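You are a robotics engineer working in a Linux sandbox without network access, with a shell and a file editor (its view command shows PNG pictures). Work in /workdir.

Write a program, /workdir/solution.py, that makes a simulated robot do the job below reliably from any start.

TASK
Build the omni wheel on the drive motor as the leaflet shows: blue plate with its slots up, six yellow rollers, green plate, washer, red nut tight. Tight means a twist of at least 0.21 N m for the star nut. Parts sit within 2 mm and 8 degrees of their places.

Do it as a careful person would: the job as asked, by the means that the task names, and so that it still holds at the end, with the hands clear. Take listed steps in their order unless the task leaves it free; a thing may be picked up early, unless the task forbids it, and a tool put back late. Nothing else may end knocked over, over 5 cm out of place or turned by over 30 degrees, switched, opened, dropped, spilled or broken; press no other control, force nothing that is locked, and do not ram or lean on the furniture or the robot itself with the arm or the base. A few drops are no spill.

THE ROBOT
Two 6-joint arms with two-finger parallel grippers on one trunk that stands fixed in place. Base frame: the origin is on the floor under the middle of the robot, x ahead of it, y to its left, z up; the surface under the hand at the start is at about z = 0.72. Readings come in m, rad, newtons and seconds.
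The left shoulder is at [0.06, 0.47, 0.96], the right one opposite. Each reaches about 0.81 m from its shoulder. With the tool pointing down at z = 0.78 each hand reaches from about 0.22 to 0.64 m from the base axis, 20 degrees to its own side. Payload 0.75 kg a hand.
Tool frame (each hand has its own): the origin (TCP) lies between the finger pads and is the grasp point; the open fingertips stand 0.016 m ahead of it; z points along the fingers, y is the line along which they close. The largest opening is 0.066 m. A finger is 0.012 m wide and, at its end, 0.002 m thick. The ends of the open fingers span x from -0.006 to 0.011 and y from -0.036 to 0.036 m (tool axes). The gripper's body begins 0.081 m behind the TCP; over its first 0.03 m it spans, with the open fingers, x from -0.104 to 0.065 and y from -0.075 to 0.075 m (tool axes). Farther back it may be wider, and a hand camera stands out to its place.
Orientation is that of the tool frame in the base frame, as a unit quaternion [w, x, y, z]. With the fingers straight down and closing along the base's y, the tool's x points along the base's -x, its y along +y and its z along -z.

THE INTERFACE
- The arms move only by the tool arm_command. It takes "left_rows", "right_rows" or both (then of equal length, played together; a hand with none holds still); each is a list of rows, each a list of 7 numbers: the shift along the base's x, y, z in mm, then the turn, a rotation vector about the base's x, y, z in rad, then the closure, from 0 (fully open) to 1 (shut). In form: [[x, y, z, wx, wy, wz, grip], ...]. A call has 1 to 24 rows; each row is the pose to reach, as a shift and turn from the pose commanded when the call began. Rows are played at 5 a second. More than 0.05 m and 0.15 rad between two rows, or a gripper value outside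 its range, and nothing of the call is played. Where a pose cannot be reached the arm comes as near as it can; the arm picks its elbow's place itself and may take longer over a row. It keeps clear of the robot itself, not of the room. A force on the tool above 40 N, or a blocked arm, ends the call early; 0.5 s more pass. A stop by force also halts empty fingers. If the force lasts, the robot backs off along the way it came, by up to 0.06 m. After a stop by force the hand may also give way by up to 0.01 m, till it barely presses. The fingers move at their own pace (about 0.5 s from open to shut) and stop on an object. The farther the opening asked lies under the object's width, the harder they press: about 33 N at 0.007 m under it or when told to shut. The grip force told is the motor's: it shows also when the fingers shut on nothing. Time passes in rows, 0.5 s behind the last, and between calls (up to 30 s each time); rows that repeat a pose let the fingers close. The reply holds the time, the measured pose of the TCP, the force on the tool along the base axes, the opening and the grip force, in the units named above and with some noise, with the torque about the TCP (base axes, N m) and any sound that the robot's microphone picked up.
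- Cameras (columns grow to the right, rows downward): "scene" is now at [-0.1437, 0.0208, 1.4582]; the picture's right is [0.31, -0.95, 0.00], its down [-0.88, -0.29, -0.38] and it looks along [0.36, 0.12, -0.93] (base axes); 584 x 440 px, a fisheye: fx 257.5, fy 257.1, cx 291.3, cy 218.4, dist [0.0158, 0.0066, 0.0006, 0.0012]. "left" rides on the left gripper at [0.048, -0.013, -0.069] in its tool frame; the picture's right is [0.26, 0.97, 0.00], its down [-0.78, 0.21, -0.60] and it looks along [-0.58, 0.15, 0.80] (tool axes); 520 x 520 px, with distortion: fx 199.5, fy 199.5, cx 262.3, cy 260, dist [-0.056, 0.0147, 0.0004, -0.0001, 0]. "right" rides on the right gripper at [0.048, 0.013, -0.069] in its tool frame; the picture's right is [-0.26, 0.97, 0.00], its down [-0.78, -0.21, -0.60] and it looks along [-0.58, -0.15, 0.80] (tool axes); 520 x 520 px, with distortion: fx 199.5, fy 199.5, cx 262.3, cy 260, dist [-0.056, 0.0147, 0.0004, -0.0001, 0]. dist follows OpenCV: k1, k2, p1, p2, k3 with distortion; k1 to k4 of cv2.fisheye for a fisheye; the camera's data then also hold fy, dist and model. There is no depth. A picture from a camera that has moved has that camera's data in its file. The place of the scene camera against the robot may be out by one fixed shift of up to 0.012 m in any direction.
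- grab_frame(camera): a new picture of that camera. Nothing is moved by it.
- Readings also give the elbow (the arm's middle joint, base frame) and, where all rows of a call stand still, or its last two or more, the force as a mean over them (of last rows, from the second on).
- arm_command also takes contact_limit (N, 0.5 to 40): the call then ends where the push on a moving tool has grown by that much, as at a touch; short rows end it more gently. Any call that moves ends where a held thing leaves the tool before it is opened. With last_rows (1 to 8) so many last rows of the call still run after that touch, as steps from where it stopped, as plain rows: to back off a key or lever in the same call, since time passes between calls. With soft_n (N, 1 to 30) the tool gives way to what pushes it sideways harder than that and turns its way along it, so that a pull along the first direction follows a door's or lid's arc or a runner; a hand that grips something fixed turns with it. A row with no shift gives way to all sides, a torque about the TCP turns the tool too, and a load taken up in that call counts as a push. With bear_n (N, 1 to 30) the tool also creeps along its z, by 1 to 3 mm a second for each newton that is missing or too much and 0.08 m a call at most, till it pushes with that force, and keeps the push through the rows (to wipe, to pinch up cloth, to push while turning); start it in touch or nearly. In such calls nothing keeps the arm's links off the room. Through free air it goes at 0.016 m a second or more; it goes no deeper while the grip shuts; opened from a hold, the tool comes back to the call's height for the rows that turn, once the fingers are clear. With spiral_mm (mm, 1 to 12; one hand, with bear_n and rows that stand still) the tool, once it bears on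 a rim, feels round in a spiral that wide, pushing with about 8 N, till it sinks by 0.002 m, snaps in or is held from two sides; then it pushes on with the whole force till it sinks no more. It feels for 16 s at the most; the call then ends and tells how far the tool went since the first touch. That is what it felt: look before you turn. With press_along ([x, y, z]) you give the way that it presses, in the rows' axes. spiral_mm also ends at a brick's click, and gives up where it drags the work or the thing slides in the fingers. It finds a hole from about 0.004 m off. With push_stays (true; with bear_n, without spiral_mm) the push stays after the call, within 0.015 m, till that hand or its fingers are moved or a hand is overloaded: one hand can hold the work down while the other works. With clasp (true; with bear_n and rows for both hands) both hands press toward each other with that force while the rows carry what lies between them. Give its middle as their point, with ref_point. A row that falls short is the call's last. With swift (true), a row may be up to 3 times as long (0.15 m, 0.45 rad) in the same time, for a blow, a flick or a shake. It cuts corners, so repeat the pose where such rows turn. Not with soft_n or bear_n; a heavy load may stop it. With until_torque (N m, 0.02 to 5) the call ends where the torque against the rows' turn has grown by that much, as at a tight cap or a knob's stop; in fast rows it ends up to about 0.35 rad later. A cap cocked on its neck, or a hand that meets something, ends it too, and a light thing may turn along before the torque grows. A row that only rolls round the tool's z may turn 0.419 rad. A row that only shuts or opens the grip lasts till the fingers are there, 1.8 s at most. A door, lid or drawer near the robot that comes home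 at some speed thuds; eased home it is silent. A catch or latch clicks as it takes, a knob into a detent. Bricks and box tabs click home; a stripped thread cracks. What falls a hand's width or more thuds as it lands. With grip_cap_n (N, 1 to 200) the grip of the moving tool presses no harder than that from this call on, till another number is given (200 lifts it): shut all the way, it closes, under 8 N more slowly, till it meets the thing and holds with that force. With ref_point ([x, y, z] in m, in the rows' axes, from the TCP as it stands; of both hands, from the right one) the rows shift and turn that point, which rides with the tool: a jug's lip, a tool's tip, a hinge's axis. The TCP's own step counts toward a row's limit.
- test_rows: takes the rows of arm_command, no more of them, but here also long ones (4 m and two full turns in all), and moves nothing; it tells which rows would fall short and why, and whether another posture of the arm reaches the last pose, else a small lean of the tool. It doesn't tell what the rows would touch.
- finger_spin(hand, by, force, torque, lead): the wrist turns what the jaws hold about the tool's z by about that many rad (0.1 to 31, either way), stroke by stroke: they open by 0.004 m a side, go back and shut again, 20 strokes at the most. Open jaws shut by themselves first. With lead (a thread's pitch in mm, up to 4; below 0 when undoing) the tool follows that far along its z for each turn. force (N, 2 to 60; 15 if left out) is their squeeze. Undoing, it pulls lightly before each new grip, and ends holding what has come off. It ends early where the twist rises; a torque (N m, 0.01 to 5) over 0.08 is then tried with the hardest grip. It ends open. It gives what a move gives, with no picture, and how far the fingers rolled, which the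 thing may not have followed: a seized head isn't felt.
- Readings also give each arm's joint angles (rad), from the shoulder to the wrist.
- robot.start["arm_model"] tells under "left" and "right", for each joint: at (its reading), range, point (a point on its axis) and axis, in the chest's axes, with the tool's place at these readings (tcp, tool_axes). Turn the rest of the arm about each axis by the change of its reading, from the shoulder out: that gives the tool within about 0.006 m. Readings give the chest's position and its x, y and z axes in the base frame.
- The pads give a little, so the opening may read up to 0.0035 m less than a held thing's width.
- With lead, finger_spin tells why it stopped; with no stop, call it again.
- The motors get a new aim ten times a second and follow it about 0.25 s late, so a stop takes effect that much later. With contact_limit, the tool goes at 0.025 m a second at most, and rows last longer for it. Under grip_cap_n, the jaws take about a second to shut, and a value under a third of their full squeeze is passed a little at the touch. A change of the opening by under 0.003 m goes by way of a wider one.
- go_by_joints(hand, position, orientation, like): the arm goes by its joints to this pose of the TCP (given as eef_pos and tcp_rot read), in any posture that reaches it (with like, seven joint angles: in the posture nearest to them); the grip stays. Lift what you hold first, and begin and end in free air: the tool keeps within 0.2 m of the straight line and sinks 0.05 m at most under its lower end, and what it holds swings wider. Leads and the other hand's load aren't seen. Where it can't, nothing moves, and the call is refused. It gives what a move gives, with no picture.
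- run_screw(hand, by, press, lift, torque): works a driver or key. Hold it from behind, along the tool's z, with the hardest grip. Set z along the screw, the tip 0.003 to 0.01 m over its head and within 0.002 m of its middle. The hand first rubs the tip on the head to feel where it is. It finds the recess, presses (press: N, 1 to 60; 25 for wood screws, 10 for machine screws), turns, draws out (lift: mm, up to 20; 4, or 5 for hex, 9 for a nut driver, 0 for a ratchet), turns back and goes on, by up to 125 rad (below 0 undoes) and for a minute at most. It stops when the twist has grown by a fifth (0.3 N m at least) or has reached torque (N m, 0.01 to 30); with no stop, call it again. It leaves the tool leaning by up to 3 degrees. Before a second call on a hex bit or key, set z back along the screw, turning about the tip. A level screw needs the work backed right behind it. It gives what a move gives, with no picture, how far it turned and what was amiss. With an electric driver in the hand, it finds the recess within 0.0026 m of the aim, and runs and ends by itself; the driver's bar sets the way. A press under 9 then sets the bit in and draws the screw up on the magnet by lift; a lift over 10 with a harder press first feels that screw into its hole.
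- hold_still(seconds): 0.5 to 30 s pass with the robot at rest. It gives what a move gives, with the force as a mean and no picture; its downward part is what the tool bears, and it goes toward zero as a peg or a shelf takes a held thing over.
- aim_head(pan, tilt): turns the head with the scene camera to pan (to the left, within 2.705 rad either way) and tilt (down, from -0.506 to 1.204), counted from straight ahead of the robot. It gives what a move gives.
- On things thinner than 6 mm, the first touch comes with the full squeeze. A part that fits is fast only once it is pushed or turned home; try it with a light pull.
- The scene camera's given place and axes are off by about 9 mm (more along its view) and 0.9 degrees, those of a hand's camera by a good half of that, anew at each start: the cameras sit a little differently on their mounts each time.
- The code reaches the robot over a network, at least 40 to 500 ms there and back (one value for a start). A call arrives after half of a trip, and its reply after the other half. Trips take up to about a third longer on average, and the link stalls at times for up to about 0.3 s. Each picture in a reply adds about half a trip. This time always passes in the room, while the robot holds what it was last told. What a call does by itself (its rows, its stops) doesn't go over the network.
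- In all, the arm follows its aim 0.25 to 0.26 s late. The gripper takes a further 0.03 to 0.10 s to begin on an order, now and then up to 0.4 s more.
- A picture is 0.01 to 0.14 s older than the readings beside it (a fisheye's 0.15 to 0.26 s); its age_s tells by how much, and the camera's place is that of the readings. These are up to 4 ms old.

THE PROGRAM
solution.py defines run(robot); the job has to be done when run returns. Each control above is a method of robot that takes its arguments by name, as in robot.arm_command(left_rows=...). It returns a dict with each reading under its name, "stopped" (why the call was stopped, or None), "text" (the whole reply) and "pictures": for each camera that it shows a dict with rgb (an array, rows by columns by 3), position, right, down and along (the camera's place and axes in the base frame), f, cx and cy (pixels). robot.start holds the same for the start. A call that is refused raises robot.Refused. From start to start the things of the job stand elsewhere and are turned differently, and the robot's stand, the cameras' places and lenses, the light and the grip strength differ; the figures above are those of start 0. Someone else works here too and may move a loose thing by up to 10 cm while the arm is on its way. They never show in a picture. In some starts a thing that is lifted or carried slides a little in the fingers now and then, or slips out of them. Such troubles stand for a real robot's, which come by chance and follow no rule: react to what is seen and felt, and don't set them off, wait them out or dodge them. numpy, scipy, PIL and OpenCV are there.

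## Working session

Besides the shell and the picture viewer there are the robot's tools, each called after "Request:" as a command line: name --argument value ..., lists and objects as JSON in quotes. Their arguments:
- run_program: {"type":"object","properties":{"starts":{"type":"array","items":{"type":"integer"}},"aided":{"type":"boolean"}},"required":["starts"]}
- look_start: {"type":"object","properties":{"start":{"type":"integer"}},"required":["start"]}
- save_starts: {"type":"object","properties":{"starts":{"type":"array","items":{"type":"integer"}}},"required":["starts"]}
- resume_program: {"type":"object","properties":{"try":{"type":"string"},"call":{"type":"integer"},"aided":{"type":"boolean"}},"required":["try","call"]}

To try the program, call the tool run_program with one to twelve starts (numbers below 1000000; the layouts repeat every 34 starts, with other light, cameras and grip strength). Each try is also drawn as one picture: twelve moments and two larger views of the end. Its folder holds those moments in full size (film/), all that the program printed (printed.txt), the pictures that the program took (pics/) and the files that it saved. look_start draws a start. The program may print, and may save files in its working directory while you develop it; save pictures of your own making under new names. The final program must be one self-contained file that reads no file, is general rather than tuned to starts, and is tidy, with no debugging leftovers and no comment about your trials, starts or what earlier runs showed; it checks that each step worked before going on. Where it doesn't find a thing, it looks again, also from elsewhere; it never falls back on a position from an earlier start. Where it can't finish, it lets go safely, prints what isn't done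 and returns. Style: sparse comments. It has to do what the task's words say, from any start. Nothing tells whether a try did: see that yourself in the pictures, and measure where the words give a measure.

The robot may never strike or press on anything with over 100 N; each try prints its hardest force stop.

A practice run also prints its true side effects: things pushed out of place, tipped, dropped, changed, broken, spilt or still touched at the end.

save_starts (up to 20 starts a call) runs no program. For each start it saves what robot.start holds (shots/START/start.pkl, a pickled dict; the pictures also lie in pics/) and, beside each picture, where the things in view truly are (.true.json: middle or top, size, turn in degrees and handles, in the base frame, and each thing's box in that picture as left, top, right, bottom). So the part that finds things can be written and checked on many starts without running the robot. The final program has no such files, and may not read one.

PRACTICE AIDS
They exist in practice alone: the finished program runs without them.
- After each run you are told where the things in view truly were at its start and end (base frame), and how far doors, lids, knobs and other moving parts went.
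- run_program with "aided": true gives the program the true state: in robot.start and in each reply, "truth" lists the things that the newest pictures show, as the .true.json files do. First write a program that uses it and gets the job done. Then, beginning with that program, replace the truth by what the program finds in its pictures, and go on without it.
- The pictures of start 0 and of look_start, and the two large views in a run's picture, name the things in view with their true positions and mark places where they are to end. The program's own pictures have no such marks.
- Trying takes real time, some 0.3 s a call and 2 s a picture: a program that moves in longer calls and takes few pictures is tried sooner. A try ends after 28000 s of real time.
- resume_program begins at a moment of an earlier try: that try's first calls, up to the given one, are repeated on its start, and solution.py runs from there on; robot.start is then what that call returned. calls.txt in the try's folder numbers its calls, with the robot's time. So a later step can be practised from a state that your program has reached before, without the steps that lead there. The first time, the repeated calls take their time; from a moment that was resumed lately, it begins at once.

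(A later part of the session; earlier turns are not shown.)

```bash
cd /workdir && sed -n 1,44p src/k_job.py; sed -n 180,320p src/k_job.py
```

```text
# ---------------------------------------------------------------- the job

HOVER = 38 * MM
RELAY = 25.0
# The twist that counts as tight, with some to spare for the noise of the readings.
FIRM = 0.33
WHEEL = Shape([lathe([(46, 77), (46, 98), (16, 107)], 12)], 1.0)
WHEEL_ROOM = Shape([lathe([(56, 66), (56, 112), (22, 145)], 12)], 1.0)
ORDER = (BLUE, ROLLER, GREEN, WASHER, NUT)


class Seat:
    """A place for a part: the pose T on a base thing, or in the base frame.

    Heights count in mm from there. The part touches nothing above the first of the stages, at the others
    the robot feels whether it still follows, and it may stop short by slack. The fingers stay above floor."""

    def __init__(self, kind, base, T, stages, slack=1.6, floor=-100, twins=None):
        self.kind, self.base, self.T, self.twins = kind, base, T, twins or kind.twins
        self.stages, self.slack, self.floor = np.array(stages) * MM, slack * MM, floor * MM
        self.hover = self.stages[0] + 29 * MM
        self.part, self.tries = None, 0

    def place(self):
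        return self.base.T @ self.T if self.base else self.T

    def tool(self, grip, up=0.0):
        """The tool's pose, grip being that in the part's frame."""
        place = self.place()
        T = place @ grip
        lowest = apply(T, TIP)[2] - TIP_HALF * abs(T[2, 0]) - 0.015 * abs(T[2, 1])
        return shifted(T, max(up, place[2, 3] + self.floor + 0.6 * MM - lowest) * UP)

    def holds(self, thing):
        d = min((gap(self.place() @ twin, thing.T) for twin in self.twins), key=lambda d: np.linalg.norm(d[3:]))
        L("sits", mmdeg(d), thing)
        wide, tilt = (3 * MM, 0.15) if self.kind is ROLLER else (2.2 * MM, 0.11)
        return (np.linalg.norm(d[:2]) < wide and d[2] < self.slack + 0.5 * MM
                and np.linalg.norm(d[3:5]) < tilt and abs(d[5]) < 0.3)


class Bench:
    """The table with all that is known to be on it, and the ways of getting about and looking."""

        self.margin = 0.0
        self.note_leads()
        L("motor", self.motor, "leaflet", self.leaflet()[:2, 3], heading(self.leaflet()[:3, 0]) / DEG, len(self.arms))

    def drop(self, thing):
        self.gauge.forget(thing)
        self.loose = [t for t in self.loose if t is not thing]
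        for seat in self.seats:
            if seat.part is thing:
                seat.part = None

    def lose(self, thing):
        """Gives a thing up as missing; it will be looked for around where it was."""
        p = thing.place()[:3, 3]
        self.drop(thing)
        self.leads[thing.kind].insert(0, np.r_[p[:2], TABLE + 0.01])
        self.missing |= np.linalg.norm((p - self.motor.T[:3, 3])[:2]) < 0.07

    def lying(self, kind):
        return [t for t in self.loose if t.kind is kind]

    def knows(self, kind, p):
        return any(np.linalg.norm((t.T[:3, 3] - p)[:2]) < 0.02 for t in self.lying(kind))

    def overlaps(self, thing):
        others = [t for t in self.gauge.things if t is not thing and not t.holder]
        return any(np.linalg.norm((t.T - thing.T)[:3, 3]) < min(t.kind.radius, thing.kind.radius)
                   for t in others if t.kind is thing.kind or not self.aloft(t))

    @staticmethod
    def aloft(thing):
        return thing.T[2, 3] > TABLE + 0.05

    def spot(self, view, wanted, tumbled=False):
        """Takes in the loose parts that a hand's picture shows well; the wanted kind may lie tilted."""
        for thing in self.loose:
            if self.gauge.in_sight(view, thing) > 0.7 and not self.gauge.track(view, thing):
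                self.drop(thing)
        for kind in (BLUE, GREEN, NUT, ROLLER, WASHER):
            covers = [(view.fingers, view.arm.tool()), (STAND_ROOM, self.leaflet())] + self.obstacles()[3:]
            covers += [(WHEEL_ROOM, self.room())] * any(seat.part for seat in self.seats)
            if kind is not WASHER:
                points = sightings(view, kind, self.room(), covers)
            elif wanted in (BLUE, WASHER):
                points = washer_sightings(view, self.room(), covers)
            else:
                continue
            for p in points:
                if kind is ROLLER or not self.lying(kind):
                    self.identify(view, kind, p, tumbled and kind is wanted)

    def identify(self, view, kind, p, tumbled):
        sight = p - view.T[:3, 3]
        thing = Thing(kind, pose(p + (kind.rest - kind.height / 2) * UP))
        if np.linalg.norm(sight) > 0.33 or self.overlaps(thing):
            return
        lean = 150 if tumbled else 120 if kind is ROLLER else 30
        self.gauge.expect(thing, [3, 3, 3, lean, lean, 200], (0.025 if tumbled else 0.011) * sight / sight[2])
        share = 0.65 if kind.colour or self.aloft(thing) else 0.8
        found = (self.gauge.measure(view, thing, share, turns=kind.tumbles if tumbled else kind.turns)
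                 and self.gauge.in_sight(view, thing, 0) > 0.45 and not self.overlaps(thing))
        if found and kind is WASHER:
            found = is_washer(view, inv(view.T) @ thing.T, 0.4) and not is_wooden(view, thing.T)
        if found:
            self.gauge.level(thing)
            self.loose.append(thing)
            L("spotted", thing)
        else:
            self.gauge.forget(thing)

    def inspect(self, p, kind, distance=0.12, swing=0.0, tumbled=False):
        arm = self.nearest(p)
        arm.jaws(arm.WIDE)
        with suppress(Trouble):
            self.spot(self.look_at(arm, p, distance, swing), kind, tumbled)

    def look_at_wheel(self, swing):
        p = self.motor.T[:3, 3] + HUB_TOP * UP
        arm = self.nearest(p)
        arm.jaws(arm.WIDE)
        view = self.look_at(arm, p, 0.075, swing)
        self.gauge.measure(view, self.motor, 0.45)
        return view

    def scan(self, seats):
        """Looks for a missing part on these seats and elsewhere on the wheel."""
        kind = seats[0].kind
        places = [seat.place()[:3, 3] + (kind.height / 2 - kind.rest) * UP for seat in seats]
        for swing in (0.7, -0.7, 0):
            if any(map(self.aloft, self.lying(kind))):
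                break
            view = self.look_at_wheel(swing)
            for p, tumbled in product(places, (False, True)):
                self.identify(view, kind, p, tumbled)
            covers = [(view.fingers, view.arm.tool()), (SHAFT, self.motor.T)]
            covers += [(kind.shape, t.T) for t in self.gauge.things if t.kind is kind]
            for p in wheel_sightings(view, kind, self.room(), covers):
                self.identify(view, kind, p, True)
        self.missing = False

    def follow_leads(self, kind, wanted, swings=(0.0,)):
        leads = self.leads[kind]
        while leads and len(self.lying(kind)) < wanted:
            p = leads.pop(0)
            for swing in swings:
                if not self.knows(kind, p):
                    self.inspect(p, kind, 0.12, swing, swing != 0)

    def search(self, seats):
        """Looks for loose parts for these seats, ever more widely as long as none is known."""
        kind, wanted = seats[0].kind, len(seats)
        if self.missing:
            self.scan(seats)
        self.follow_leads(kind, wanted)
        for strength in (0.45, 0.15):
            if not self.lying(kind) and kind.colour:
                self.head_picture()
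                self.note_leads(strength)
                self.follow_leads(kind, wanted, (0.0, 0.7, -0.7))
        sweep = [(0.09, -0.05), (-0.08, -0.06), (-0.08, 0.06), (0.09, 0.05)]
        sweep += [(x, y) for y in (-0.17, -0.3) for x in (-0.1, 0.09)] + [(-0.11, y) for y in (0.17, 0.31, 0.45)]
        for tumbled in (False, True):
            if tumbled and not self.lying(kind):
                self.scan(seats)
            for p in sweep:
                if self.lying(kind):
                    return
                self.inspect(apply(self.room(), (*p, 0)), kind, 0.16, 0.5 * tumbled, tumbled)
        if not self.lying(kind):
            raise Hopeless(f"no {kind.name} is to be seen")


class Job(Bench):
    def __init__(self, robot):
        super().__init__(robot)
        self.setbacks, self.blocked, self.trim, self.pinches = [], [], defaultdict(float), {}
        self.plan = None
        self.fails = 0
        self.tight = False

    # ------------------------------------------------------------ planning
```

```bash
cd /workdir && sed -n 320,750p src/k_job.py
```

```text
    # ------------------------------------------------------------ planning

    def taking(self, arm, thing, grip, wheel=False):
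        """The strain of a grip on a thing, and the best pose of the tool for it in the thing's frame."""
        obstacles = self.obstacles(thing) + [(WHEEL, self.room())] * wheel
        if grip is PINCH:
            room, T, self.pinches[arm, thing] = pinch(arm, thing.T, obstacles, HOVER, self.pinches.get((arm, thing)))
            L("pinch", arm.name, round(room / MM, 1), self.pinches[arm, thing])
            return (14 - room / MM, inv(thing.T) @ T) if room > -3 * MM else (np.inf, None)
        ways = [twin @ grip.T for twin in thing.kind.twins]
        strain, i = easiest(arm, [thing.T @ T for T in ways], Hand(grip.opening), obstacles, HOVER, 52 * DEG, True)
        return strain + grip.strain, None if i is None else ways[i]

    def best_take(self, thing, wheel=False):
        """The least strain with which a thing can be taken, and the arm and the grip for it."""
        def ways(grips):
            return [(self.taking(arm, thing, grip, wheel)[0] + self.dislike(arm, grip, thing.T[:3, 3]), arm, grip)
                    for arm in self.arms for grip in grips]

        found = ways(thing.kind.grips)
        if thing.kind is ROLLER and not wheel and min(way[0] for way in found) > 14:
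            self.pinches = {key: start for key, start in self.pinches.items() if key[1] is not thing}
            found += ways([PINCH])
        return min(found, key=lambda way: way[0])

    def placing(self, arm, seat, grip, held):
        """The same for setting down a part on which the tool has the pose held; gives the part's turn.

        A roller may go in a little tilted, which lengthens the reach."""
        hand, obstacles, best = Hand(grip.width + 5 * MM), self.obstacles(seat.base), (np.inf, None)
        for tilt in (0, 4, -4, 8, -8) if seat.base and seat.kind is ROLLER else (0,):
            if best[0] > abs(tilt) + 2:
                twins = [pose(R=ry(tilt * DEG)) @ twin for twin in seat.twins]
                strain, i = easiest(arm, [seat.tool(twin @ held) for twin in twins], hand, obstacles, seat.hover)
                if strain + abs(tilt) < best[0]:
                    best = (strain + abs(tilt), twins[i])
        return best

    def has_room(self, arm, T, opening, touched):
        """Whether the hand can come down to the pose T, touching no more than one thing."""
        return easiest(arm, [T], Hand(opening), self.obstacles(touched), HOVER, 60 * DEG)[0] < np.inf

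    def dislike(self, arm, grip, p):
        """Extra strain for what has gone wrong at that place before."""
        return sum(1.5 + 3 * (g is grip) for a, g, at in self.setbacks if a is arm and np.linalg.norm(at - p) < 0.015)

    def choose(self, things, seats):
        """The arm, thing, grip and seat to go on with."""
        kind = things[0].kind
        best = np.full((len(things), len(seats)), 1e3)
        ways = {}
        for arm in self.arms:
            for grip in kind.grips:
                take = [self.taking(arm, t, grip)[0] + self.dislike(arm, grip, t.T[:3, 3]) for t in things]
                if min(take) == np.inf:
                    continue
                put = [self.placing(arm, seat, grip, grip.T)[0] if grip.final else np.inf for seat in seats]
                strain = np.add.outer(take, np.minimum(put, RELAY)) + 0.3 * (arm is not self.active)
                ways.update({(i, j): (arm, things[i], grip, seats[j]) for i, j in np.argwhere(strain < best)})
                best = np.minimum(best, strain)
        pairs = [pair for pair in zip(*linear_sum_assignment(best)) if pair in ways]
        L("choose", best.round(1).tolist())
        if not pairs:
            for thing in things:
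                strain, arm, grip = self.best_take(thing)
                if strain < np.inf:
                    return arm, thing, grip, seats[0]
            for thing in things:
                self.lose(thing)
            raise Trouble(f"the {kind.name} is out of reach")

        def urgency(pair):
            arm, thing, _, seat = ways[pair]
            far = np.linalg.norm(seat.place()[:3, 3] - arm.true.shoulder)
            return self.aloft(thing), best[pair] < RELAY, arm is self.active, far

        return ways[max(pairs, key=urgency)]

    def free_spots(self, kind, arms):
        """Bare places on the table with room for a part, those handiest for the arms first."""
        X, free = bare_table(self.head_view, self.room())
        for p, radius in [(t.T[:3, 3], t.kind.radius) for t in self.gauge.things if not t.holder] + self.blocked:
            free = np.minimum(free, np.linalg.norm((X - p)[:, :2], axis=1) - radius)
        free = np.minimum(free, STAND.depth(apply(inv(self.leaflet()), X))) - kind.radius
        cost = sum(np.maximum(np.linalg.norm((X - arm.true.shoulder)[:, :2], axis=1), 0.53) for arm in arms)
        cost = np.where((free > 0.004) & on_table(self.room(), X, 0.045), cost - 4 * np.minimum(free, 0.025), np.inf)
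        while cost.min() < np.inf:
            p = X[cost.argmin()]
            cost[np.linalg.norm(X - p, axis=1) < 0.03] = np.inf
            yield p

    def stopover(self, arm, seats):
        """A place on the table for the part in the hand, from which it can be taken to one of the seats."""
        kind = arm.held.kind
        onward = [(min([np.inf] + [self.placing(other, seat, grip, grip.T)[0] for seat in seats]), other, grip)
                  for other in self.arms for grip in kind.grips if grip.final]
        onward = sorted((way for way in onward if way[0] < np.inf), key=lambda way: way[0])
        best = (np.inf, None, None)
        # A part that has swung round in the fingers may have to be set down on its edge.
        for turns in (kind.turns[::2], kind.tumbles):
            for n, p in enumerate(islice(self.free_spots(kind, [arm] + [way[1] for way in onward[:1]]), 60)):
                for R in rot(turns):
                    tilt = np.hypot(*R[:2, 2])
                    up = kind.rest + kind.radius * tilt
                    seat = Seat(kind, None, pose(p + up * UP, R), (9, 3, -1.5), 6, -up / MM)
                    put, twin = self.placing(arm, seat, arm.grip, inv(arm.held.T))
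                    put += 6 * tilt
                    total = put + (RELAY if onward else 0)
                    for strain, other, grip in onward:
                        if put + strain + 1 < min(total, best[0]):
                            lying = Thing(kind, pose(p + kind.rest * UP, rz(heading(R[:, 0]))))
                            total = min(total, put + strain + self.taking(other, lying, grip, not self.seats)[0])
                    best = min(best, (total, seat, twin), key=lambda b: b[0])
                if best[0] < 5 + 0.6 * n:
                    break
            if best[1]:
                L("stopover", best[0], n, best[1].T[:3, 3])
                return best[1:]
        raise Hopeless(f"there is no place to set the {kind.name} down")

    # ------------------------------------------------------------ handling

    def close_in(self, arm, thing, grip, choice):
        """Brings the open fingers around a thing; choice() gives the tool's pose in its frame."""
        arm.jaws(grip.opening)
        for looks in range(5):
            way = choice()
            if way is None:
                raise Trouble(f"the {thing.kind.name} can't be gripped that way")
            above = shifted(thing.T @ way, HOVER * UP)
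            if np.abs(gap(arm.tool(), above) / np.repeat([0.005, 0.2], 3)).max() > 1 or arm.adrift:
                self.travel(arm, arm.angles(above))
                self.gauge.loosen(thing, [1.5, 1.5, 2.5, 20, 20, 30])
            elif looks:
                break
            self.look_for(arm, thing)
        chosen = thing.T

        def aim(up):
            T = thing.T if grip.final else pose(thing.T[:3, 3], chosen[:3, :3])
            return shifted(T @ way, (up + self.trim[arm, thing.kind, grip.final]) * UP)

        # A finger that came down on a roller's end would tip it up.
        if grip is BY_ENDS and self.has_room(arm, aim(2 * MM), 34 * MM, thing):
            arm.jaws(34 * MM)
        within = 3.5 if grip is PINCH else 1 if grip.final else 1.6
        arm.land(lambda: aim(2 * MM), TIP, grip.depth / MM + 2, lambda: self.look_for(arm, thing), within * MM)
        arm.jaws(grip.opening)
        # The washer is so low that the fingers had better touch what it lies on than pass over it.
        arm.slide(apply(aim(-2.5 * MM * (thing.kind is WASHER)), TIP), TIP, 0.1, False)

    def squeeze(self, arm, kind, grip):
        arm.jaws(0)
        L("closed", arm.opening, arm.squeeze)
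        if not -5 * MM < arm.opening - grip.width < 2 * MM:
            # Too wide a grip has met something lower down, too narrow a one has passed over the part.
            case = arm, kind, grip.final
            self.trim[case] = np.clip(self.trim[case] + np.sign(arm.opening - grip.width) * MM, -1.5 * MM, 2 * MM)
            arm.jaws(max(grip.opening, arm.opening + 10 * MM))
            raise Trouble(f"the grip on the {kind.name} failed")

    def fetch(self, arm, thing, grip):
        self.setbacks.append((arm, grip, thing.T[:3, 3]))
        self.close_in(arm, thing, grip, lambda: self.taking(arm, thing, grip)[1])
        self.squeeze(arm, thing.kind, grip)
        self.setbacks.pop()
        self.drop(thing)
        thing.T = inv(arm.tool()) @ thing.T
        thing.T[1, 3] = 0
        thing.holder, arm.held, arm.grip = arm, thing, grip
        self.gauge.expect(thing, [1, 0.4, 1, 30, 60, 30])
        arm.glide(shifted(arm.tool(), HOVER * UP), free=False)
        self.look_down(arm)

    def look_for(self, arm, thing):
        if not self.gauge.track(self.picture(arm), thing):
            self.lose(thing)
            raise Trouble(f"the {thing.kind.name} is no longer where it was")
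        self.gauge.level(thing)
        L("seen", thing)

    def look_down(self, arm, seat=None):
        """Measures the part in the hand and what it is to go on."""
        view = self.picture(arm)
        if not self.gauge.track(view, arm.held) and (seat is None or seat.base):
            raise Trouble(f"the {arm.held.kind.name} can't be made out in the hand")
        L("held", mmdeg(min((gap(pose(), arm.held.T @ w @ arm.grip.T) for w in arm.held.kind.twins), key=lambda d: np.linalg.norm(d[3:]))), arm.held)
        if seat and seat.base:
            self.gauge.measure(view, self.motor, 0.45)
            self.review_base(view, seat)

    def lower(self, arm, seat, twin):
        """Takes the part in the hand down to its seat."""
        thing, planned = arm.held, arm.held.T
        # The pictures tell least along the line of sight, so further tries vary the aim that way.
        sight = unit((seat.tool(twin @ inv(thing.T)) @ self.gauge.lens[arm.name])[:3, 2] * [1, 1, 0])
        vary = (0, 1.2, -1.2, 0, 2.2, -2.2)[seat.tries % 6] * MM * sight

        def aim(up):
            return shifted(seat.tool(twin @ inv(thing.T), up), vary)

        def height(up):
            return up + thing.place()[2, 3] - apply(aim(up), thing.T[:3, 3])[2]

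        def astray():
            return seat.base and np.linalg.norm((thing.place()[:3, 3] - apply(aim(0), thing.T[:3, 3]))[:2]) > 5 * MM

        def look():
            self.look_down(arm, seat)
            turned = np.linalg.norm(gap(planned, thing.T)[3:]) > 0.15
            if turned and not self.has_room(arm, aim(0), arm.opening, seat.base):
                raise Trouble(f"the {thing.kind.name} has turned in the fingers")

        self.travel(arm, arm.angles(aim(seat.hover)))
        look()
        seat.tries += 1
        arm.land(lambda: aim(seat.stages[0]), thing.T[:3, 3], 8, look, (0.65 if seat.base else 2) * MM)
        for up in seat.stages[1:]:
            enough = max(up + 2.5 * MM, seat.slack) if up > seat.stages[-1] else seat.slack
            level = max(up, 0)
            for push in range(3):
                arm.slide(apply(aim(up), thing.T[:3, 3]), thing.T[:3, 3], 0.2, False)
                if seat.base and not astray() and height(level) > (enough if push else max(enough, up + 3.5 * MM)):
                    L("wiggle", height(level) / MM)
                    arm.wiggle()
                    L("wiggled", height(level) / MM)
                if height(level) < enough or astray() or (push and height(level) > up + 3.5 * MM):
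                    break
            if height(level) > enough or astray():
                L("down", height(level) / MM)
                arm.relax()
                raise Trouble(f"the {thing.kind.name} doesn't go down")
        L("down", height(level) / MM)
        if seat.base and thing.kind is WASHER:
            # A washer that has met the shaft's tip may have swung round and passed beside it.
            if not self.gauge.track(self.picture(arm), thing) or thing.place()[2, 2] < np.cos(0.3):
                raise Trouble("the washer has turned in the fingers")

    def let_go(self, arm, seat):
        """Releases the part in the hand and rises; says whether it is then seen about there."""
        thing = arm.held
        arm.jaws(arm.grip.width + 5 * MM)
        thing.T, thing.holder, arm.held = thing.place(), None, None
        if seat.base:
            thing.T = pose(np.r_[thing.T[:2, 3], seat.place()[2, 3]], rz(heading(thing.T[:3, 0])))
        self.gauge.tie(thing, seat.base or self.motor, [1, 1, 2, 30, 30, 40])
        self.loose.append(thing)
        arm.glide(shifted(arm.tool(), seat.hover * UP), free=False)
        arm.jaws(arm.WIDE)
        view = self.picture(arm)
        self.review_base(view, seat)
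        return self.gauge.track(view, thing)

    def review_base(self, view, seat):
        """Measures the blue plate anew, which has some play on the shaft."""
        if seat.base and seat.kind is ROLLER:
            self.gauge.track(view, seat.base)
        elif seat.base and seat.kind is GREEN:
            self.gauge.loosen(seat.base, [0.3, 0.3, 0.1, 5, 5, 20])
            self.gauge.measure(view, seat.base, 0.5)

    def set_aside(self, arm, seats):
        thing = arm.held
        seat, twin = self.stopover(arm, seats)
        self.blocked.append((seat.T[:3, 3], 0.0))
        self.lower(arm, seat, twin)
        self.blocked.pop()
        if not self.let_go(arm, seat):
            self.lose(thing)

    def enter(self, thing, seats):
        """Counts a part as built if it sits on one of the seats."""
        for seat in seats:
            if seat.part is None and np.linalg.norm((seat.place() - thing.T)[:3, 3]) < 0.012 and seat.holds(thing):
                seat.part = thing
                self.loose.remove(thing)
                return True
        return False

    def put(self, arm, seat, twin):
        thing = arm.held
        self.lower(arm, seat, twin)
        seen = self.let_go(arm, seat)
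        for swing in (0.8, -0.8):
            if seen and self.enter(thing, [seat]):
                return
            self.gauge.loosen(thing, [1, 1, 2, 40, 40, 40])
            view = self.look_at_wheel(swing)
            self.review_base(view, seat)
            seen |= self.gauge.track(view, thing)
            # A roller among others may show too little of its outline, but it was felt to go in.
            seen |= thing.kind is ROLLER and swing < 0 and bool(self.gauge.shows(view, thing))
        if not seen:
            self.lose(thing)
        if not (seen and self.enter(thing, [seat])):
            raise Trouble(f"the {thing.kind.name} doesn't sit right")

    def check_rollers(self, closely):
        """Makes sure that all rollers still lie in their slots, or that each lies right."""
        doubts = {seat: 0 for seat in self.seats if seat.kind is ROLLER}
        for swing in (0.7, -0.7, 0):
            if doubts:
                view = self.look_at_wheel(swing)
                self.review_base(view, next(iter(doubts)))
            for seat in list(doubts):
                right = self.gauge.shows(view, seat.part)
                if right and closely:
                    right = seat.holds(seat.part) if self.gauge.track(view, seat.part) else None
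                L("roller", self.seats.index(seat), right)
                if right:
                    del doubts[seat]
                elif right is not None:
                    doubts[seat] += 1
        amiss = [seat for seat, count in doubts.items() if count > 1]
        for seat in amiss:
            self.lose(seat.part)
        if amiss:
            raise Trouble("a roller has left its slots")

    def step(self, seats):
        """Takes one part a step nearer to one of these empty seats."""
        arm, kind = self.active, seats[0].kind
        if not (arm and arm.held):
            if kind is GREEN and not any(map(self.aloft, self.lying(kind))):
                self.check_rollers(seats[0].tries > 2)
            if kind is BLUE and seats[0].tries > 2 and not any(map(self.aloft, self.lying(kind))):
                self.retune()
            self.search(seats)
            if any(self.enter(thing, seats) for thing in self.lying(kind)):
                return
            arm, thing, grip, self.plan = self.choose(self.lying(kind), seats)
            L("plan", arm.name, thing, (list(kind.grips) + [PINCH]).index(grip), seats.index(self.plan))
            self.fetch(arm, thing, grip)
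            L("checkpoint", self)
        if arm.grip.final and self.fails % 4 < 3:
            for seat in sorted(seats, key=lambda s: s is not self.plan):
                _, twin = self.placing(arm, seat, arm.grip, inv(arm.held.T))
                if twin is not None:
                    return self.put(arm, seat, twin)
        self.set_aside(arm, seats)
        raise Trouble(f"the {kind.name} has to be gripped anew")

    def look_behind(self):
        """Finds the parts that lie close around the motor or behind it."""
        spots = [apply(self.room(), (0.085, y, 0)) for y in (-0.04, 0.04)]
        for p in sorted(spots, key=lambda p: self.nearest(p) is not self.active):
            self.inspect(p, BLUE, 0.14)

    def in_shadow(self, p):
        """Whether the wheel may be in the way of a hand that reaches for that point."""
        x, y, _ = apply(inv(self.room()), p)
        return x > -0.07 and abs(y) < 0.09 + 0.6 * max(x, 0)

    def clear_way(self):
        """Sets aside one of the parts that would be hard to get at beside the wheel; says whether there was one."""
        arm = self.active
        if not (arm and arm.held):
            for kind in ORDER[1:]:
                leads = self.leads[kind]
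                self.leads[kind] = [p for p in leads if not self.in_shadow(p)]
                for p in filter(self.in_shadow, leads):
                    if not self.knows(kind, p):
                        self.inspect(p, kind)
            hard = []
            for thing in self.loose:
                if thing.kind is not BLUE and self.in_shadow(thing.T[:3, 3]):
                    later, now = self.best_take(thing, True), self.best_take(thing)
                    L("shadow", thing, round(now[0], 1), round(later[0], 1))
                    if now[0] + 4 < later[0]:
                        hard.append((*now, thing))
            if not hard:
                return False
            _, arm, grip, thing = min(hard, key=lambda way: way[0])
            L("plan", arm.name, thing, (list(thing.kind.grips) + [PINCH]).index(grip), "aside")
            self.fetch(arm, thing, grip)
        plate = Thing(BLUE, self.seats_for(BLUE)[0].place())
        self.set_aside(arm, self.seats_for(arm.held.kind, plate))
        return True

    def recover(self):
        """Gets the hand clear after a step that went wrong."""
        arm = self.active
        if arm is None:
            return
        arm.rest()
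        if arm.held and arm.opening < arm.grip.width - 5 * MM:
            self.lose(arm.held)
            arm.held = None
        if not arm.held and arm.closure == 1:
            arm.jaws(arm.opening + 13 * MM)
        if self.clear and self.clear - arm.tool()[2, 3] > 8 * MM:
            arm.glide(pose(np.r_[arm.tool()[:2, 3], self.clear], arm.tool()[:3, :3]), free=False)

    def persist(self, action):
        """Repeats an action till it goes through."""
        for self.fails in range(14):
            try:
                if self.fails:
                    self.recover()
                L("checkpoint", self)
                return action()
            except (Trouble, self.robot.Refused) as trouble:
                L("trouble", trouble)
                reason = trouble
        raise Hopeless(reason)

    def seats_for(self, kind, plate=None):
        if kind is BLUE:
            return [Seat(kind, self.motor, pose(BLUE_TOP * UP, rz(SIXTH / 2)), (25.7, 18, 9, -0.5), 2)]
        if kind is ROLLER:
            pocket = pose((POCKET, 0, -AXLE_DEPTH), rz(np.pi / 2))
            return [Seat(kind, plate, twin @ pocket, (12.5, 6, -0.3), floor=AXLE_DEPTH / MM) for twin in BLUE.twins]
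        if kind is GREEN:
            return [Seat(kind, plate, pose(0.4 * MM * UP), (17.1, 10, 4, -0.7))]
        if kind is WASHER:
            return [Seat(kind, self.motor, pose(HUB_TOP * UP), (20.2, 12, 3), 7, floor=0)]
        return [Seat(kind, self.motor, pose(NUT_START * UP), (8, 1, -1.5), 2.5, twins=WASHER.twins)]

    def advance(self):
        """Does the next step of the leaflet."""
        for kind in ORDER:
            if all(seat.kind is not kind for seat in self.seats):
                self.seats += self.seats_for(kind, self.seats and self.seats[0].part)
            empty = [seat for seat in self.seats if seat.kind is kind and seat.part is None]
            if empty:
                return self.step(empty)
        self.tighten()

    # ------------------------------------------------------------ tightening

    def sweep(self, nut):
```

```bash
cd /workdir && cat src/f_parts.py; sed -n 1,60p src/b_view.py; grep -n "^def \|^class " src/d_fit.py; cat tmp/w7.py
```

```text
# ---------------------------------------------------------------- the parts (sizes in mm)

# The middle of the fingers' end edges in the tool's frame, and half their length.
TIP, TIP_HALF = np.array([3.6, 0, 16.16]) * MM, 4.85 * MM
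LEANS = np.array([-15, 0, 8, 16, 23, 29, 35, 40, 45]) * DEG


def finger_section(h):
    """Corners of a finger h mm above its end; y counts outward from where it grips."""
    return [[x, y, 16.16 - h] for x in (-1.24 - 0.363 * h, 8.43 + 0.198 * h) for y in (0.1 * h, 1.62 + 0.451 * h)]


def finger_pieces():
    base = [[x, y, z] for x, z in ((-20, -72), (20, -72), (-26, -55), (27.5, -55), (27.5, -48), (19.5, -38), (-21, -38))
            for y in (0.1 * (16 - z), 28)]
    return [np.array(finger_section(0) + finger_section(66)) * MM, np.array(base) * MM]


def fingers(opening):
    one = [piece + [0, opening / 2, 0] for piece in finger_pieces()]
    return Shape(one + [piece * [1, -1, 1] for piece in one], 1.2 * MM, lambda x, y, z: z > np.where(x > 0, -8, -33))


class Grip:
    """A way to hold a part; T is the tool's pose in the part's frame.

    The fingers reach down from the height top to low, and their ends lie by ahead beyond the part's middle.
    A grip that isn't final only serves to bring the part nearer. The strain counts against choosing it."""

    def __init__(self, yaw, lean, ahead, top, low, width, opening, final=True, strain=0.0):
        R = facing(yaw, lean)
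        tip = rz(yaw) @ [ahead * MM, 0, low * MM + TIP_HALF * abs(np.sin(lean))]
        self.T = pose(tip - R @ TIP, R)
        self.depth, self.width, self.opening, self.final = (top - low) * MM, width * MM, opening * MM, final
        self.strain = strain if final else 5 * abs(wrap(yaw, np.pi / 2))


class Kind:
    """A kind of part. Its origin lies `rest` above what it stands on; it looks the same every `period`."""

    def __init__(self, name, colour, pieces, rest, radius, height, period, grips=(), spacing=0.8, keep=None):
        self.name, self.colour, self.period, self.grips = name, colour, period, grips
        self.shape = Shape(pieces, spacing * MM, keep, colour is None)
        self.rest, self.radius, self.height = rest * MM, radius * MM, height * MM
        self.twins = [pose(R=rz(a)) for a in np.arange(0, 6.28, period or 15 * DEG)]
        self.turns = np.outer(np.arange(-6, 6) * period / 12 if period else [0], UP)
        tilts = [rot(flat(a) * tilt * DEG) for tilt, n in ((14, 6), (30, 9), (48, 12)) for a in np.arange(n) * 6.28 / n]
        self.tumbles = np.array([rotvec(R @ rot(turn)) for R in [np.eye(3)] + tilts for turn in self.turns[::2]])


def motor_pieces():
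    shaft = np.vstack([prism(hexagon(5.95), 80.15, 104), prism(hexagon(5), 104.9, 104.9)])
    bolts = [prism(ring(3.87, 12) + at, 6.45, 10.9) for at in square(41.4)]
    return [prism(square(50), 0, 6.3), prism(square(1) * [25.7, 25.2], 6.45, 28.5),
            lathe([(17.1, 28.5), (17.1, 42)]), lathe([(18.4, 42), (18.4, 67.9)]), lathe([(13.9, 75.1), (13.9, 80)]),
            shaft, lathe([(3.8, 104.9), (3.8, 123.8), (2.8, 124.8)], 16)] + bolts


def nut_pieces():
    a = np.linspace(-0.5, 0.5, 11) * SIXTH
    side, top = (np.vstack([(r + 1.5 * np.cos(6 * a))[:, None] * np.c_[np.cos(a), np.sin(a)], [0, 0]])
                 for r in (14.8, 13.8))
    return sixfold([np.vstack([prism(side, 14.8, 24), prism(top, 25, 25)])]) + [lathe([(9.8, 0), (9.8, 15.8)], 24)]


def washer_pieces():
    inner, outer = ring(4.6, 24), ring(12.6, 24)
    return [prism([inner[k - 1], inner[k], outer[k - 1], outer[k]], 0, 5) for k in range(24)]


MOTOR = Kind("motor", None, motor_pieces(), 0, 70, 125, None, spacing=1.2)
SHAFT = Shape(motor_pieces()[4:7], keep=lambda x, y, z: z > 81, creases=True)
BLUE = Kind("blue plate", "blue", sixfold([hex_sector(6.6, 22.56, -8.85, 0), post(22.56, 11.9, 42.5, -8.85, 0)]),
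            8.85, 42.5, 9, SIXTH, [Grip(90 * DEG, a, 5.5 * np.tan(a), 0, -7.3, 45.1, 56) for a in LEANS])
GREEN = Kind("green plate", "green", [prism(hexagon(22.65, SIXTH / 2), 0, 3.4), lathe([(14.4, 0), (14.4, 16)], 24)]
             + sixfold([post(22.65, 11.8, 42.5, 0, 3.4)]), 0, 42.5, 16, SIXTH,
             [Grip(yaw * DEG, a, 4 * np.tan(a), 16, 6, 29, 40) for a in LEANS for yaw in (0, 20, 40)])
BY_ENDS = Grip(90 * DEG, 0, 0, 10.5, 3.0, 22.4, 28)
ROLLER = Kind("roller", "yellow", [lathe([(10.5 - 2.3 * s * s, 11.18 * s) for s in np.linspace(-1, 1, 9)])
                                   @ ry(np.pi / 2).T], 10.5, 15.5, 21, np.pi,
              [BY_ENDS]
              + [Grip(yaw * DEG, a, 4 * np.tan(a), 10.5, -3.5, width, width + 9, False)
                 for yaw, width in ((0, 21), (-15, 22), (15, 22), (-30, 23.5), (30, 23.5)) for a in LEANS[1::2]]
              + [Grip(yaw * DEG, 0, 0, 10.5, 3.0, 23.5, 32, False) for yaw in (68, 79, 101, 112)])
# The grip for a roller in a tight corner, whose pose is searched for each time.
PINCH = Grip(0, 0, 0, 10.5, -2, 23.5, 33, False)
ROLLER.twins = [T @ pose(R=rx(a)) for T in ROLLER.twins for a in np.arange(0, 6.28, 7.5 * DEG)]
# The more nearly edge-on the camera sees the washer, the worse it can be aimed at the shaft.
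WASHER = Kind("washer", None, washer_pieces(), 0, 12.5, 5, None,
              [Grip(0, a, 5 * a, 5, 0.7, 25, 35, a < 25 * DEG, 12 * max(a + 0.2, 0) ** 2)
               for a in [*LEANS, -8 * DEG, -22 * DEG, -28 * DEG]], keep=lambda x, y, z: z > 4.9)
WHOLE_WASHER = Shape(washer_pieces(), creases=True)
NUT = Kind("nut", "red", nut_pieces(), 0, 16.3, 25, SIXTH,
           [Grip(0, a, 5 * np.tan(a), 25, 15, 27.5, 41) for a in LEANS]
           + [Grip(yaw * DEG, a, 4 * np.tan(a), 25, 17, 31, 41, False) for yaw in (-20, 20) for a in LEANS[-3:]])

# Heights on the motor's shaft: the blue plate's top, the washer's underside, the nut's before it is turned.
BLUE_TOP, HUB_TOP, NUT_START, PITCH = 89.8 * MM, 106.3 * MM, 119 * MM, 1.25 * MM
POCKET, AXLE_DEPTH = 34 * MM, 2.5 * MM
# The height of the washer's place on its holder.
PEDESTAL = 18.5 * MM


# ---------------------------------------------------------------- pictures

# Hue and its half width in degrees, and the saturation at which a pixel begins to count and counts in full.
HUES = {"blue": (216, 18, 0.22, 0.38), "green": (142, 26, 0.15, 0.30),
        "red": (350, 22, 0.20, 0.38), "yellow": (51, 20, 0.42, 0.58)}


class View:
    """One picture with its lens; T is the camera's pose."""

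    def __init__(self, pic):
        self.rgb = np.asarray(pic["rgb"], np.float32)
        u, _, v = np.linalg.svd(np.array([pic["right"], pic["down"], pic["along"]], float).T)
        self.T = pose(pic["position"], u @ v)
        self.f = np.array([pic["f"], pic.get("fy", pic["f"])])
        self.c = np.array([pic["cx"], pic["cy"]])
        self.k = np.r_[pic.get("dist", []), np.zeros(5)]
        self.fisheye = pic.get("model") == "fisheye"
        self.size = np.array(self.rgb.shape[1::-1])
        self.maps = {}

    def _bend(self, r2):
        k = self.k
        if self.fisheye:
            return 1 + r2 * (k[0] + r2 * (k[1] + r2 * (k[2] + r2 * k[3])))
        return 1 + r2 * (k[0] + r2 * (k[1] + r2 * k[4]))

    def _skew(self, a):
        x, y, k = a[..., 0], a[..., 1], self.k
        r2 = x * x + y * y
        return np.stack([2 * k[2] * x * y + k[3] * (r2 + 2 * x * x),
                         k[2] * (r2 + 2 * y * y) + 2 * k[3] * x * y], -1)

    def project(self, X):
        """Pixels of points given in the camera's frame."""
        if self.fisheye:
            r = np.maximum(np.hypot(X[..., 0], X[..., 1]), 1e-9)
            t = np.arctan2(r, X[..., 2])
            a = X[..., :2] * (t * self._bend(t * t) / r)[..., None]
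        else:
            a = np.clip(X[..., :2] / np.maximum(X[..., 2:], 1e-4), -4, 4)
            a = a * self._bend((a * a).sum(-1))[..., None] + self._skew(a)
        return a * self.f + self.c

    def rays(self, uv):
        d = (np.asarray(uv, float) - self.c) / self.f
        a = d
        for _ in range(12):
            a = (d if self.fisheye else d - self._skew(a)) / self._bend((a * a).sum(-1))[..., None]
        if self.fisheye:
            t = np.maximum(np.linalg.norm(a, axis=-1, keepdims=True), 1e-9)
            return np.concatenate([a * np.sin(t) / t, np.cos(t)], -1)
        return unit(np.concatenate([a, np.ones_like(a[..., :1])], -1))

    def pixels(self, X):
        return self.project(apply(inv(self.T), X))

    def on_level(self, uv, z):
        r = self.rays(uv) @ self.T[:3, :3].T
        return self.T[:3, 3] + r * ((z - self.T[2, 3]) / np.minimum(r[..., 2], -1e-3))[..., None]
3:def outline(view, shape, T, others=(), clear=2.5):
38:def colour_edges(view, colour, uv, normal, span):
57:def plain_edges(view, uv, normal, span):
73:def slide_outline(view, shape, T, colour, others, radius):
99:def shift_dark_shape(view, shape, T):
119:class Fit:
128:def fit_shape(view, shape, T, colour=None, others=(), prior=None, spans=(8, 5, 3, 2, 2)):

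exec(open('/workdir/tmp/w5.py').read().split('cases=[]')[0])
SH=[];SW=[]
def L(*a):
    if a[0]=='fit': SH.append(a[3].share)
    if a[0]=='swing': SW.append(a[1])
rows=[]
cases=pickle.load(open(f'/workdir/tmp/{sys.argv[1]}.pkl','rb'))
for k,(path,h,lens,opening,start,tool,true) in list(enumerate(cases))[int(sys.argv[2])::int(sys.argv[3])]:
    arm=Arm(R,h); g=Gauge([arm]); g.P*=1e-4; g.lens[h]=lens; arm.opening=opening
    w=Thing(WASHER,start); w.holder=arm; arm.held=w; arm.grip=WASHER.grips[0]; g.expect(w,[.5,.4,1,30,50,30])
    view=g.take(arm,pic(path)); first=g.match(view,w).share; SH.clear(); SW.clear(); ok=g.track(view,w)
    tilt=np.degrees(np.arccos((tool@w.T)[2,2])); piv=gap(start,w.T)[4]/DEG
    sw=SW[0] if SW else [0]*18
    rows.append((k,ok,piv,tilt-true,100*first,100*SH[0],sw[9],max(sw)-sw[9]))
rows=np.array(rows); print(len(rows),'lost',(rows[:,1]==0).sum(),'err>10',(np.abs(rows[:,3])>10).sum(),'err>20',(np.abs(rows[:,3])>20).sum(),'first<68',(rows[:,4]<68).sum())
print(rows[(np.abs(rows[:,3])>10)|(rows[:,1]==0)|(len(sys.argv)>4)].round().astype(int))
```

```bash
cd /workdir && sed -n 1,25p tmp/w5.py; sed -n 119,156p src/d_fit.py; sed -n 1,148p src/h_gauge.py
```

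```text
exec(open('/workdir/dev/lib.py').read())
import re
class R: pass
R.start=pickle.load(open('/workdir/shots/0/start.pkl','rb'))
def pic(path):
    p=json.load(open(path[:-3]+'json')); p['rgb']=cv2.imread(path)[...,::-1].copy(); return p
num=lambda p:int(p.split('/')[-1].split('_')[0])
cases=[]
for d in sorted(glob.glob('/workdir/runs/03[23]_start*')):
    fits,calls=pickle.load(open(d+'/log.pkl','rb'))
    grabs=[c for c in calls if c[1]=='grab_frame']
    pics=[p for p in sorted(glob.glob(d+'/pics/*.png'),key=num) if num(p)>0]
    path={c[0]:p for c,p in zip(grabs,pics)}; tr={c[0]:c[3].get('truth') for c in grabs}
    seen=set(); start=None
    for f in fits:
        if f['name']!='washer' or f['n'] in seen: continue
        seen.add(f['n'])
        if not 0.02<f['opening']<0.027: start=None; lastt=-99; continue
        if start is None: start=f['lens']@f['T']
        t=tr[f['n']]; t=t['things'] if isinstance(t,dict) else t or []
        t=[x for x in t if x['name']=='thick washer']
        if not t: continue
        tool=f['camera']@inv(f['lens']); assumed=np.degrees(np.arccos((tool@start)[2,2]))
        if abs(t[0]['tilt']-assumed)>14 and abs(t[0]['tilt']-assumed-lastt)>5:
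            lastt=t[0]['tilt']-assumed
class Fit:
    """A shape's pose in the camera's frame, with what the picture tells about it.

    share is the part of the outline that was found, count its length in steps of four pixels."""

    def __init__(self, T, info, share, count):
        self.T, self.info, self.share, self.count = T, info, share, count


def fit_shape(view, shape, T, colour=None, others=(), prior=None, spans=(8, 5, 3, 2, 2)):
    """Moves the pose T till the shape's edges lie on the picture's.

    prior is (pose, 6x6 information) for shifts and turns about the shape's origin."""
    T0, firm = prior if prior else (T, np.diag([1 / 0.05 ** 2] * 3 + [1 / 0.5 ** 2] * 3))
    for span in spans:
        idx, uv, normal = outline(view, shape, T, others)
        if len(idx) < 12:
            return Fit(T, np.zeros((6, 6)), 0.0, 0.0)
        offset, sure = colour_edges(view, colour, uv, normal, span) if colour else plain_edges(view, uv, normal, span)
        goal = uv + offset[:, None] * normal
        # Neighbouring pixels tell much the same, so a point counts by the length that it stands for.
        X = apply(T, shape.points[idx])
        ends = view.project(X + shape.lengths[idx, None] * shape.tangents[idx] @ T[:3, :3].T)
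        weight = np.minimum(np.linalg.norm(ends - uv, axis=1), 4) / 4
        for _ in range(3):
            X = apply(T, shape.points[idx])
            at = view.project(X)
            slope = np.stack([((view.project(X + 1e-5 * e) - at) * normal).sum(1) for e in np.eye(3)], 1) / 1e-5
            J = np.c_[slope, np.cross(X - T[:3, 3], slope)]
            miss = ((goal - at) * normal).sum(1)
            scale = 0.25 * span
            w = weight * sure / (1 + (miss / scale) ** 2) ** 2 / max(scale, 0.5) ** 2
            info = J.T @ (J * w[:, None])
            T = nudged(T, np.linalg.solve(info + firm, J.T @ (w * miss) + firm @ gap(T, T0)))
    count = (weight * (np.abs(miss) < 1.0) * (sure > 0.3)).sum()
    return Fit(T, info, count / weight.sum(), count)


# ---------------------------------------------------------------- where things truly are

class Thing:
    """A part at pose T: in the base frame, or in the tool's frame of the arm that holds it."""

    def __init__(self, kind, T):
        self.kind, self.T, self.holder = kind, T, None

    def place(self):
        return self.holder.tool() @ self.T if self.holder else self.T


def tilt_motor(view, fit, others, prior):
    """Tries a fit of the motor at other tilts, for its base may match while its shaft doesn't."""
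    def worth(fit):
        d = gap(prior[0], fit.T)
        shaft = fit_shape(view, SHAFT, fit.T, None, others, (fit.T, 1e14 * np.eye(6)), (2,))
        return fit.share + 0.25 * shaft.share - 0.003 * d @ prior[1] @ d

    tilts = np.vstack([ring(tilt * DEG, n) for tilt, n in ((1.3, 6), (2.6, 10), (4, 12), (5.5, 14))])
    for _ in range(3):
        starts = [slide_outline(view, MOTOR.shape, fit.T @ pose(R=rot([*tilt, 0])), None, others, 4) for tilt in tilts]
        starts = sorted(starts, key=lambda start: -start[0])[:8]
        best = max((fit_shape(view, MOTOR.shape, T, None, others, prior, (4, 3, 2, 2)) for _, T in starts), key=worth)
        if worth(best) < worth(fit) + 0.01:
            break
        fit = best
    return fit


class Gauge:
    """A Kalman filter over the poses of things and the errors of the arms.

    An arm's errors are its joints' offsets, its camera's mount and its stand."""

    ERRORS = np.array([12, 8, 8, 45, 30, 45] + [5, 5, 5, 7, 7, 7] + [4, 4, 2, 5, 5, 1]) * 1e-3
    WANDER = np.array([1, 1.5, 1.5, 2, 2, 2]) * 1e-3

    def __init__(self, arms):
        self.arms, self.things = list(arms), []
        self.P = np.diag(np.tile(self.ERRORS, len(self.arms)) ** 2)
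        self.lens = {arm.name: arm.mount for arm in self.arms}
        self.seen_at = {arm.name: arm.q for arm in self.arms}

    def slot(self, thing):
        first = 18 * len(self.arms) + 6 * self.things.index(thing)
        return slice(first, first + 6)

    def forget(self, thing):
        if thing in self.things:
            keep = np.delete(np.arange(len(self.P)), self.slot(thing))
            self.P = self.P[np.ix_(keep, keep)]
            self.things.remove(thing)

    def expect(self, thing, spread, along=np.zeros(3)):
        """Starts a thing afresh, with these standard deviations in mm and mrad, and one more along a line."""
        self.forget(thing)
        self.things.append(thing)
        self.P = np.pad(self.P, (0, 6))
        self.P[-6:-3, -6:-3] = np.outer(along, along)
        self.loosen(thing, spread)

    def loosen(self, thing, spread):
        self.P[self.slot(thing), self.slot(thing)] += np.diag((np.array(spread) * 1e-3) ** 2)

    def distrust(self, arm):
        first = 18 * self.arms.index(arm)
        self.P[first:first + 18, first:first + 18] += np.diag((0.4 * self.ERRORS) ** 2)

    def tie(self, thing, other, spread):
        """Starts a thing afresh that sits on another."""
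        self.expect(thing, spread)
        J = np.eye(len(self.P))
        J[self.slot(thing), self.slot(other)] = lever(other.T[:3, 3], thing.T[:3, 3])
        self.P = J @ self.P @ J.T

    def camera(self, arm):
        return arm.tool() @ self.lens[arm.name]

    def take(self, arm, picture):
        view = View(picture)
        first = 18 * self.arms.index(arm)
        travel = np.abs(arm.q - self.seen_at[arm.name]).max()
        self.P[first:first + 6, first:first + 6] += np.diag(self.WANDER ** 2 * min(travel, 1.0) + 1e-4 ** 2)
        self.seen_at[arm.name] = arm.q
        view.arm, view.T = arm, self.camera(arm)
        view.fingers = fingers(arm.opening)
        return view

    def predict(self, arm, thing):
        """A thing's pose in the camera's frame, and its Jacobian; no thing means the fingers."""
        tool, axes, points = arm.true.frames(arm.q)
        camera = tool @ self.lens[arm.name]
        place = thing.place() if thing else tool
        at, first = place[:3, 3], 18 * self.arms.index(arm)
        from_tool = np.kron(np.eye(2), tool[:3, :3])
        J = np.zeros((6, len(self.P)))
        J[:, first + 6:first + 12] = -lever(camera[:3, 3], at) @ from_tool
        if thing and thing.holder:
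            J[:, self.slot(thing)] = from_tool
        elif thing:
            J[:, self.slot(thing)] = np.eye(6)
            J[:, first:first + 6] = -np.c_[np.cross(axes, at - points), axes].T
            J[:, first + 12:first + 18] = -lever(points[0], at)
        return inv(camera) @ place, np.kron(np.eye(2), camera[:3, :3].T) @ J

    def update(self, J, info, pull):
        gain = self.P @ J.T @ np.linalg.inv(np.eye(len(J)) + info @ J @ self.P @ J.T)
        step = gain @ pull
        self.P -= gain @ info @ J @ self.P
        self.P = (self.P + self.P.T) / 2
        for arm, d in zip(self.arms, step[:18 * len(self.arms)].reshape(-1, 18)):
            arm.true.offset = arm.true.offset + d[:6]
            self.lens[arm.name] = nudged(self.lens[arm.name], d[6:12])
            arm.true.shoulder = arm.true.shoulder + d[12:15]
            arm.true.stand = rot(d[15:]) @ arm.true.stand
        for thing in self.things:
            thing.T = nudged(thing.T, step[self.slot(thing)])

    def level(self, thing):
        """Takes a thing that is nearly level to be level, and to lie on the table or pedestal if it seems about to."""
        rows = np.eye(len(self.P))[self.slot(thing)]
        axes = thing.T[:3, :1 if thing.kind is ROLLER else 2].T
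        if np.abs(axes[:, 2]).max() < 0.17:
            self.update(np.cross(axes, UP) @ rows[3:], np.eye(len(axes)) / 0.015 ** 2, -axes[:, 2] / 0.015 ** 2)
        height = thing.T[2, 3] - thing.kind.rest - TABLE
        if thing.kind is WASHER and -4.5 * MM < height - PEDESTAL < 20 * MM:
            miss = PEDESTAL - 0.5 * MM - height
        elif thing.kind is WASHER and height < 5.5 * MM:
            miss = -height
        elif height < -3.5 * MM:
            miss = -1.5 * MM - height
        else:
            return
        self.update(rows[2:3], np.eye(1) / (1.5 * MM) ** 2, np.array([miss]) / (1.5 * MM) ** 2)

    def in_the_way(self, view, thing):
        """Shapes that may hide a thing, with their poses in the camera's frame."""
        back = inv(self.camera(view.arm))
        near = [t for t in self.things if t is not thing and (
            t.holder is view.arm or np.linalg.norm(t.place()[:2, 3] - thing.place()[:2, 3]) < 0.12)]
        return [(view.fingers, inv(self.lens[view.arm.name]))] + [(t.kind.shape, back @ t.place()) for t in near]

    def in_sight(self, view, thing, margin=40):
        """The share of a thing's outline that nothing known hides."""
        T, shape = self.predict(view.arm, thing)[0], thing.kind.shape
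        p = T[:3, 3]
        if p[2] < 0.02 or np.linalg.norm(p) > 0.34 - margin * MM or not view.inside(view.project(p), margin):
```

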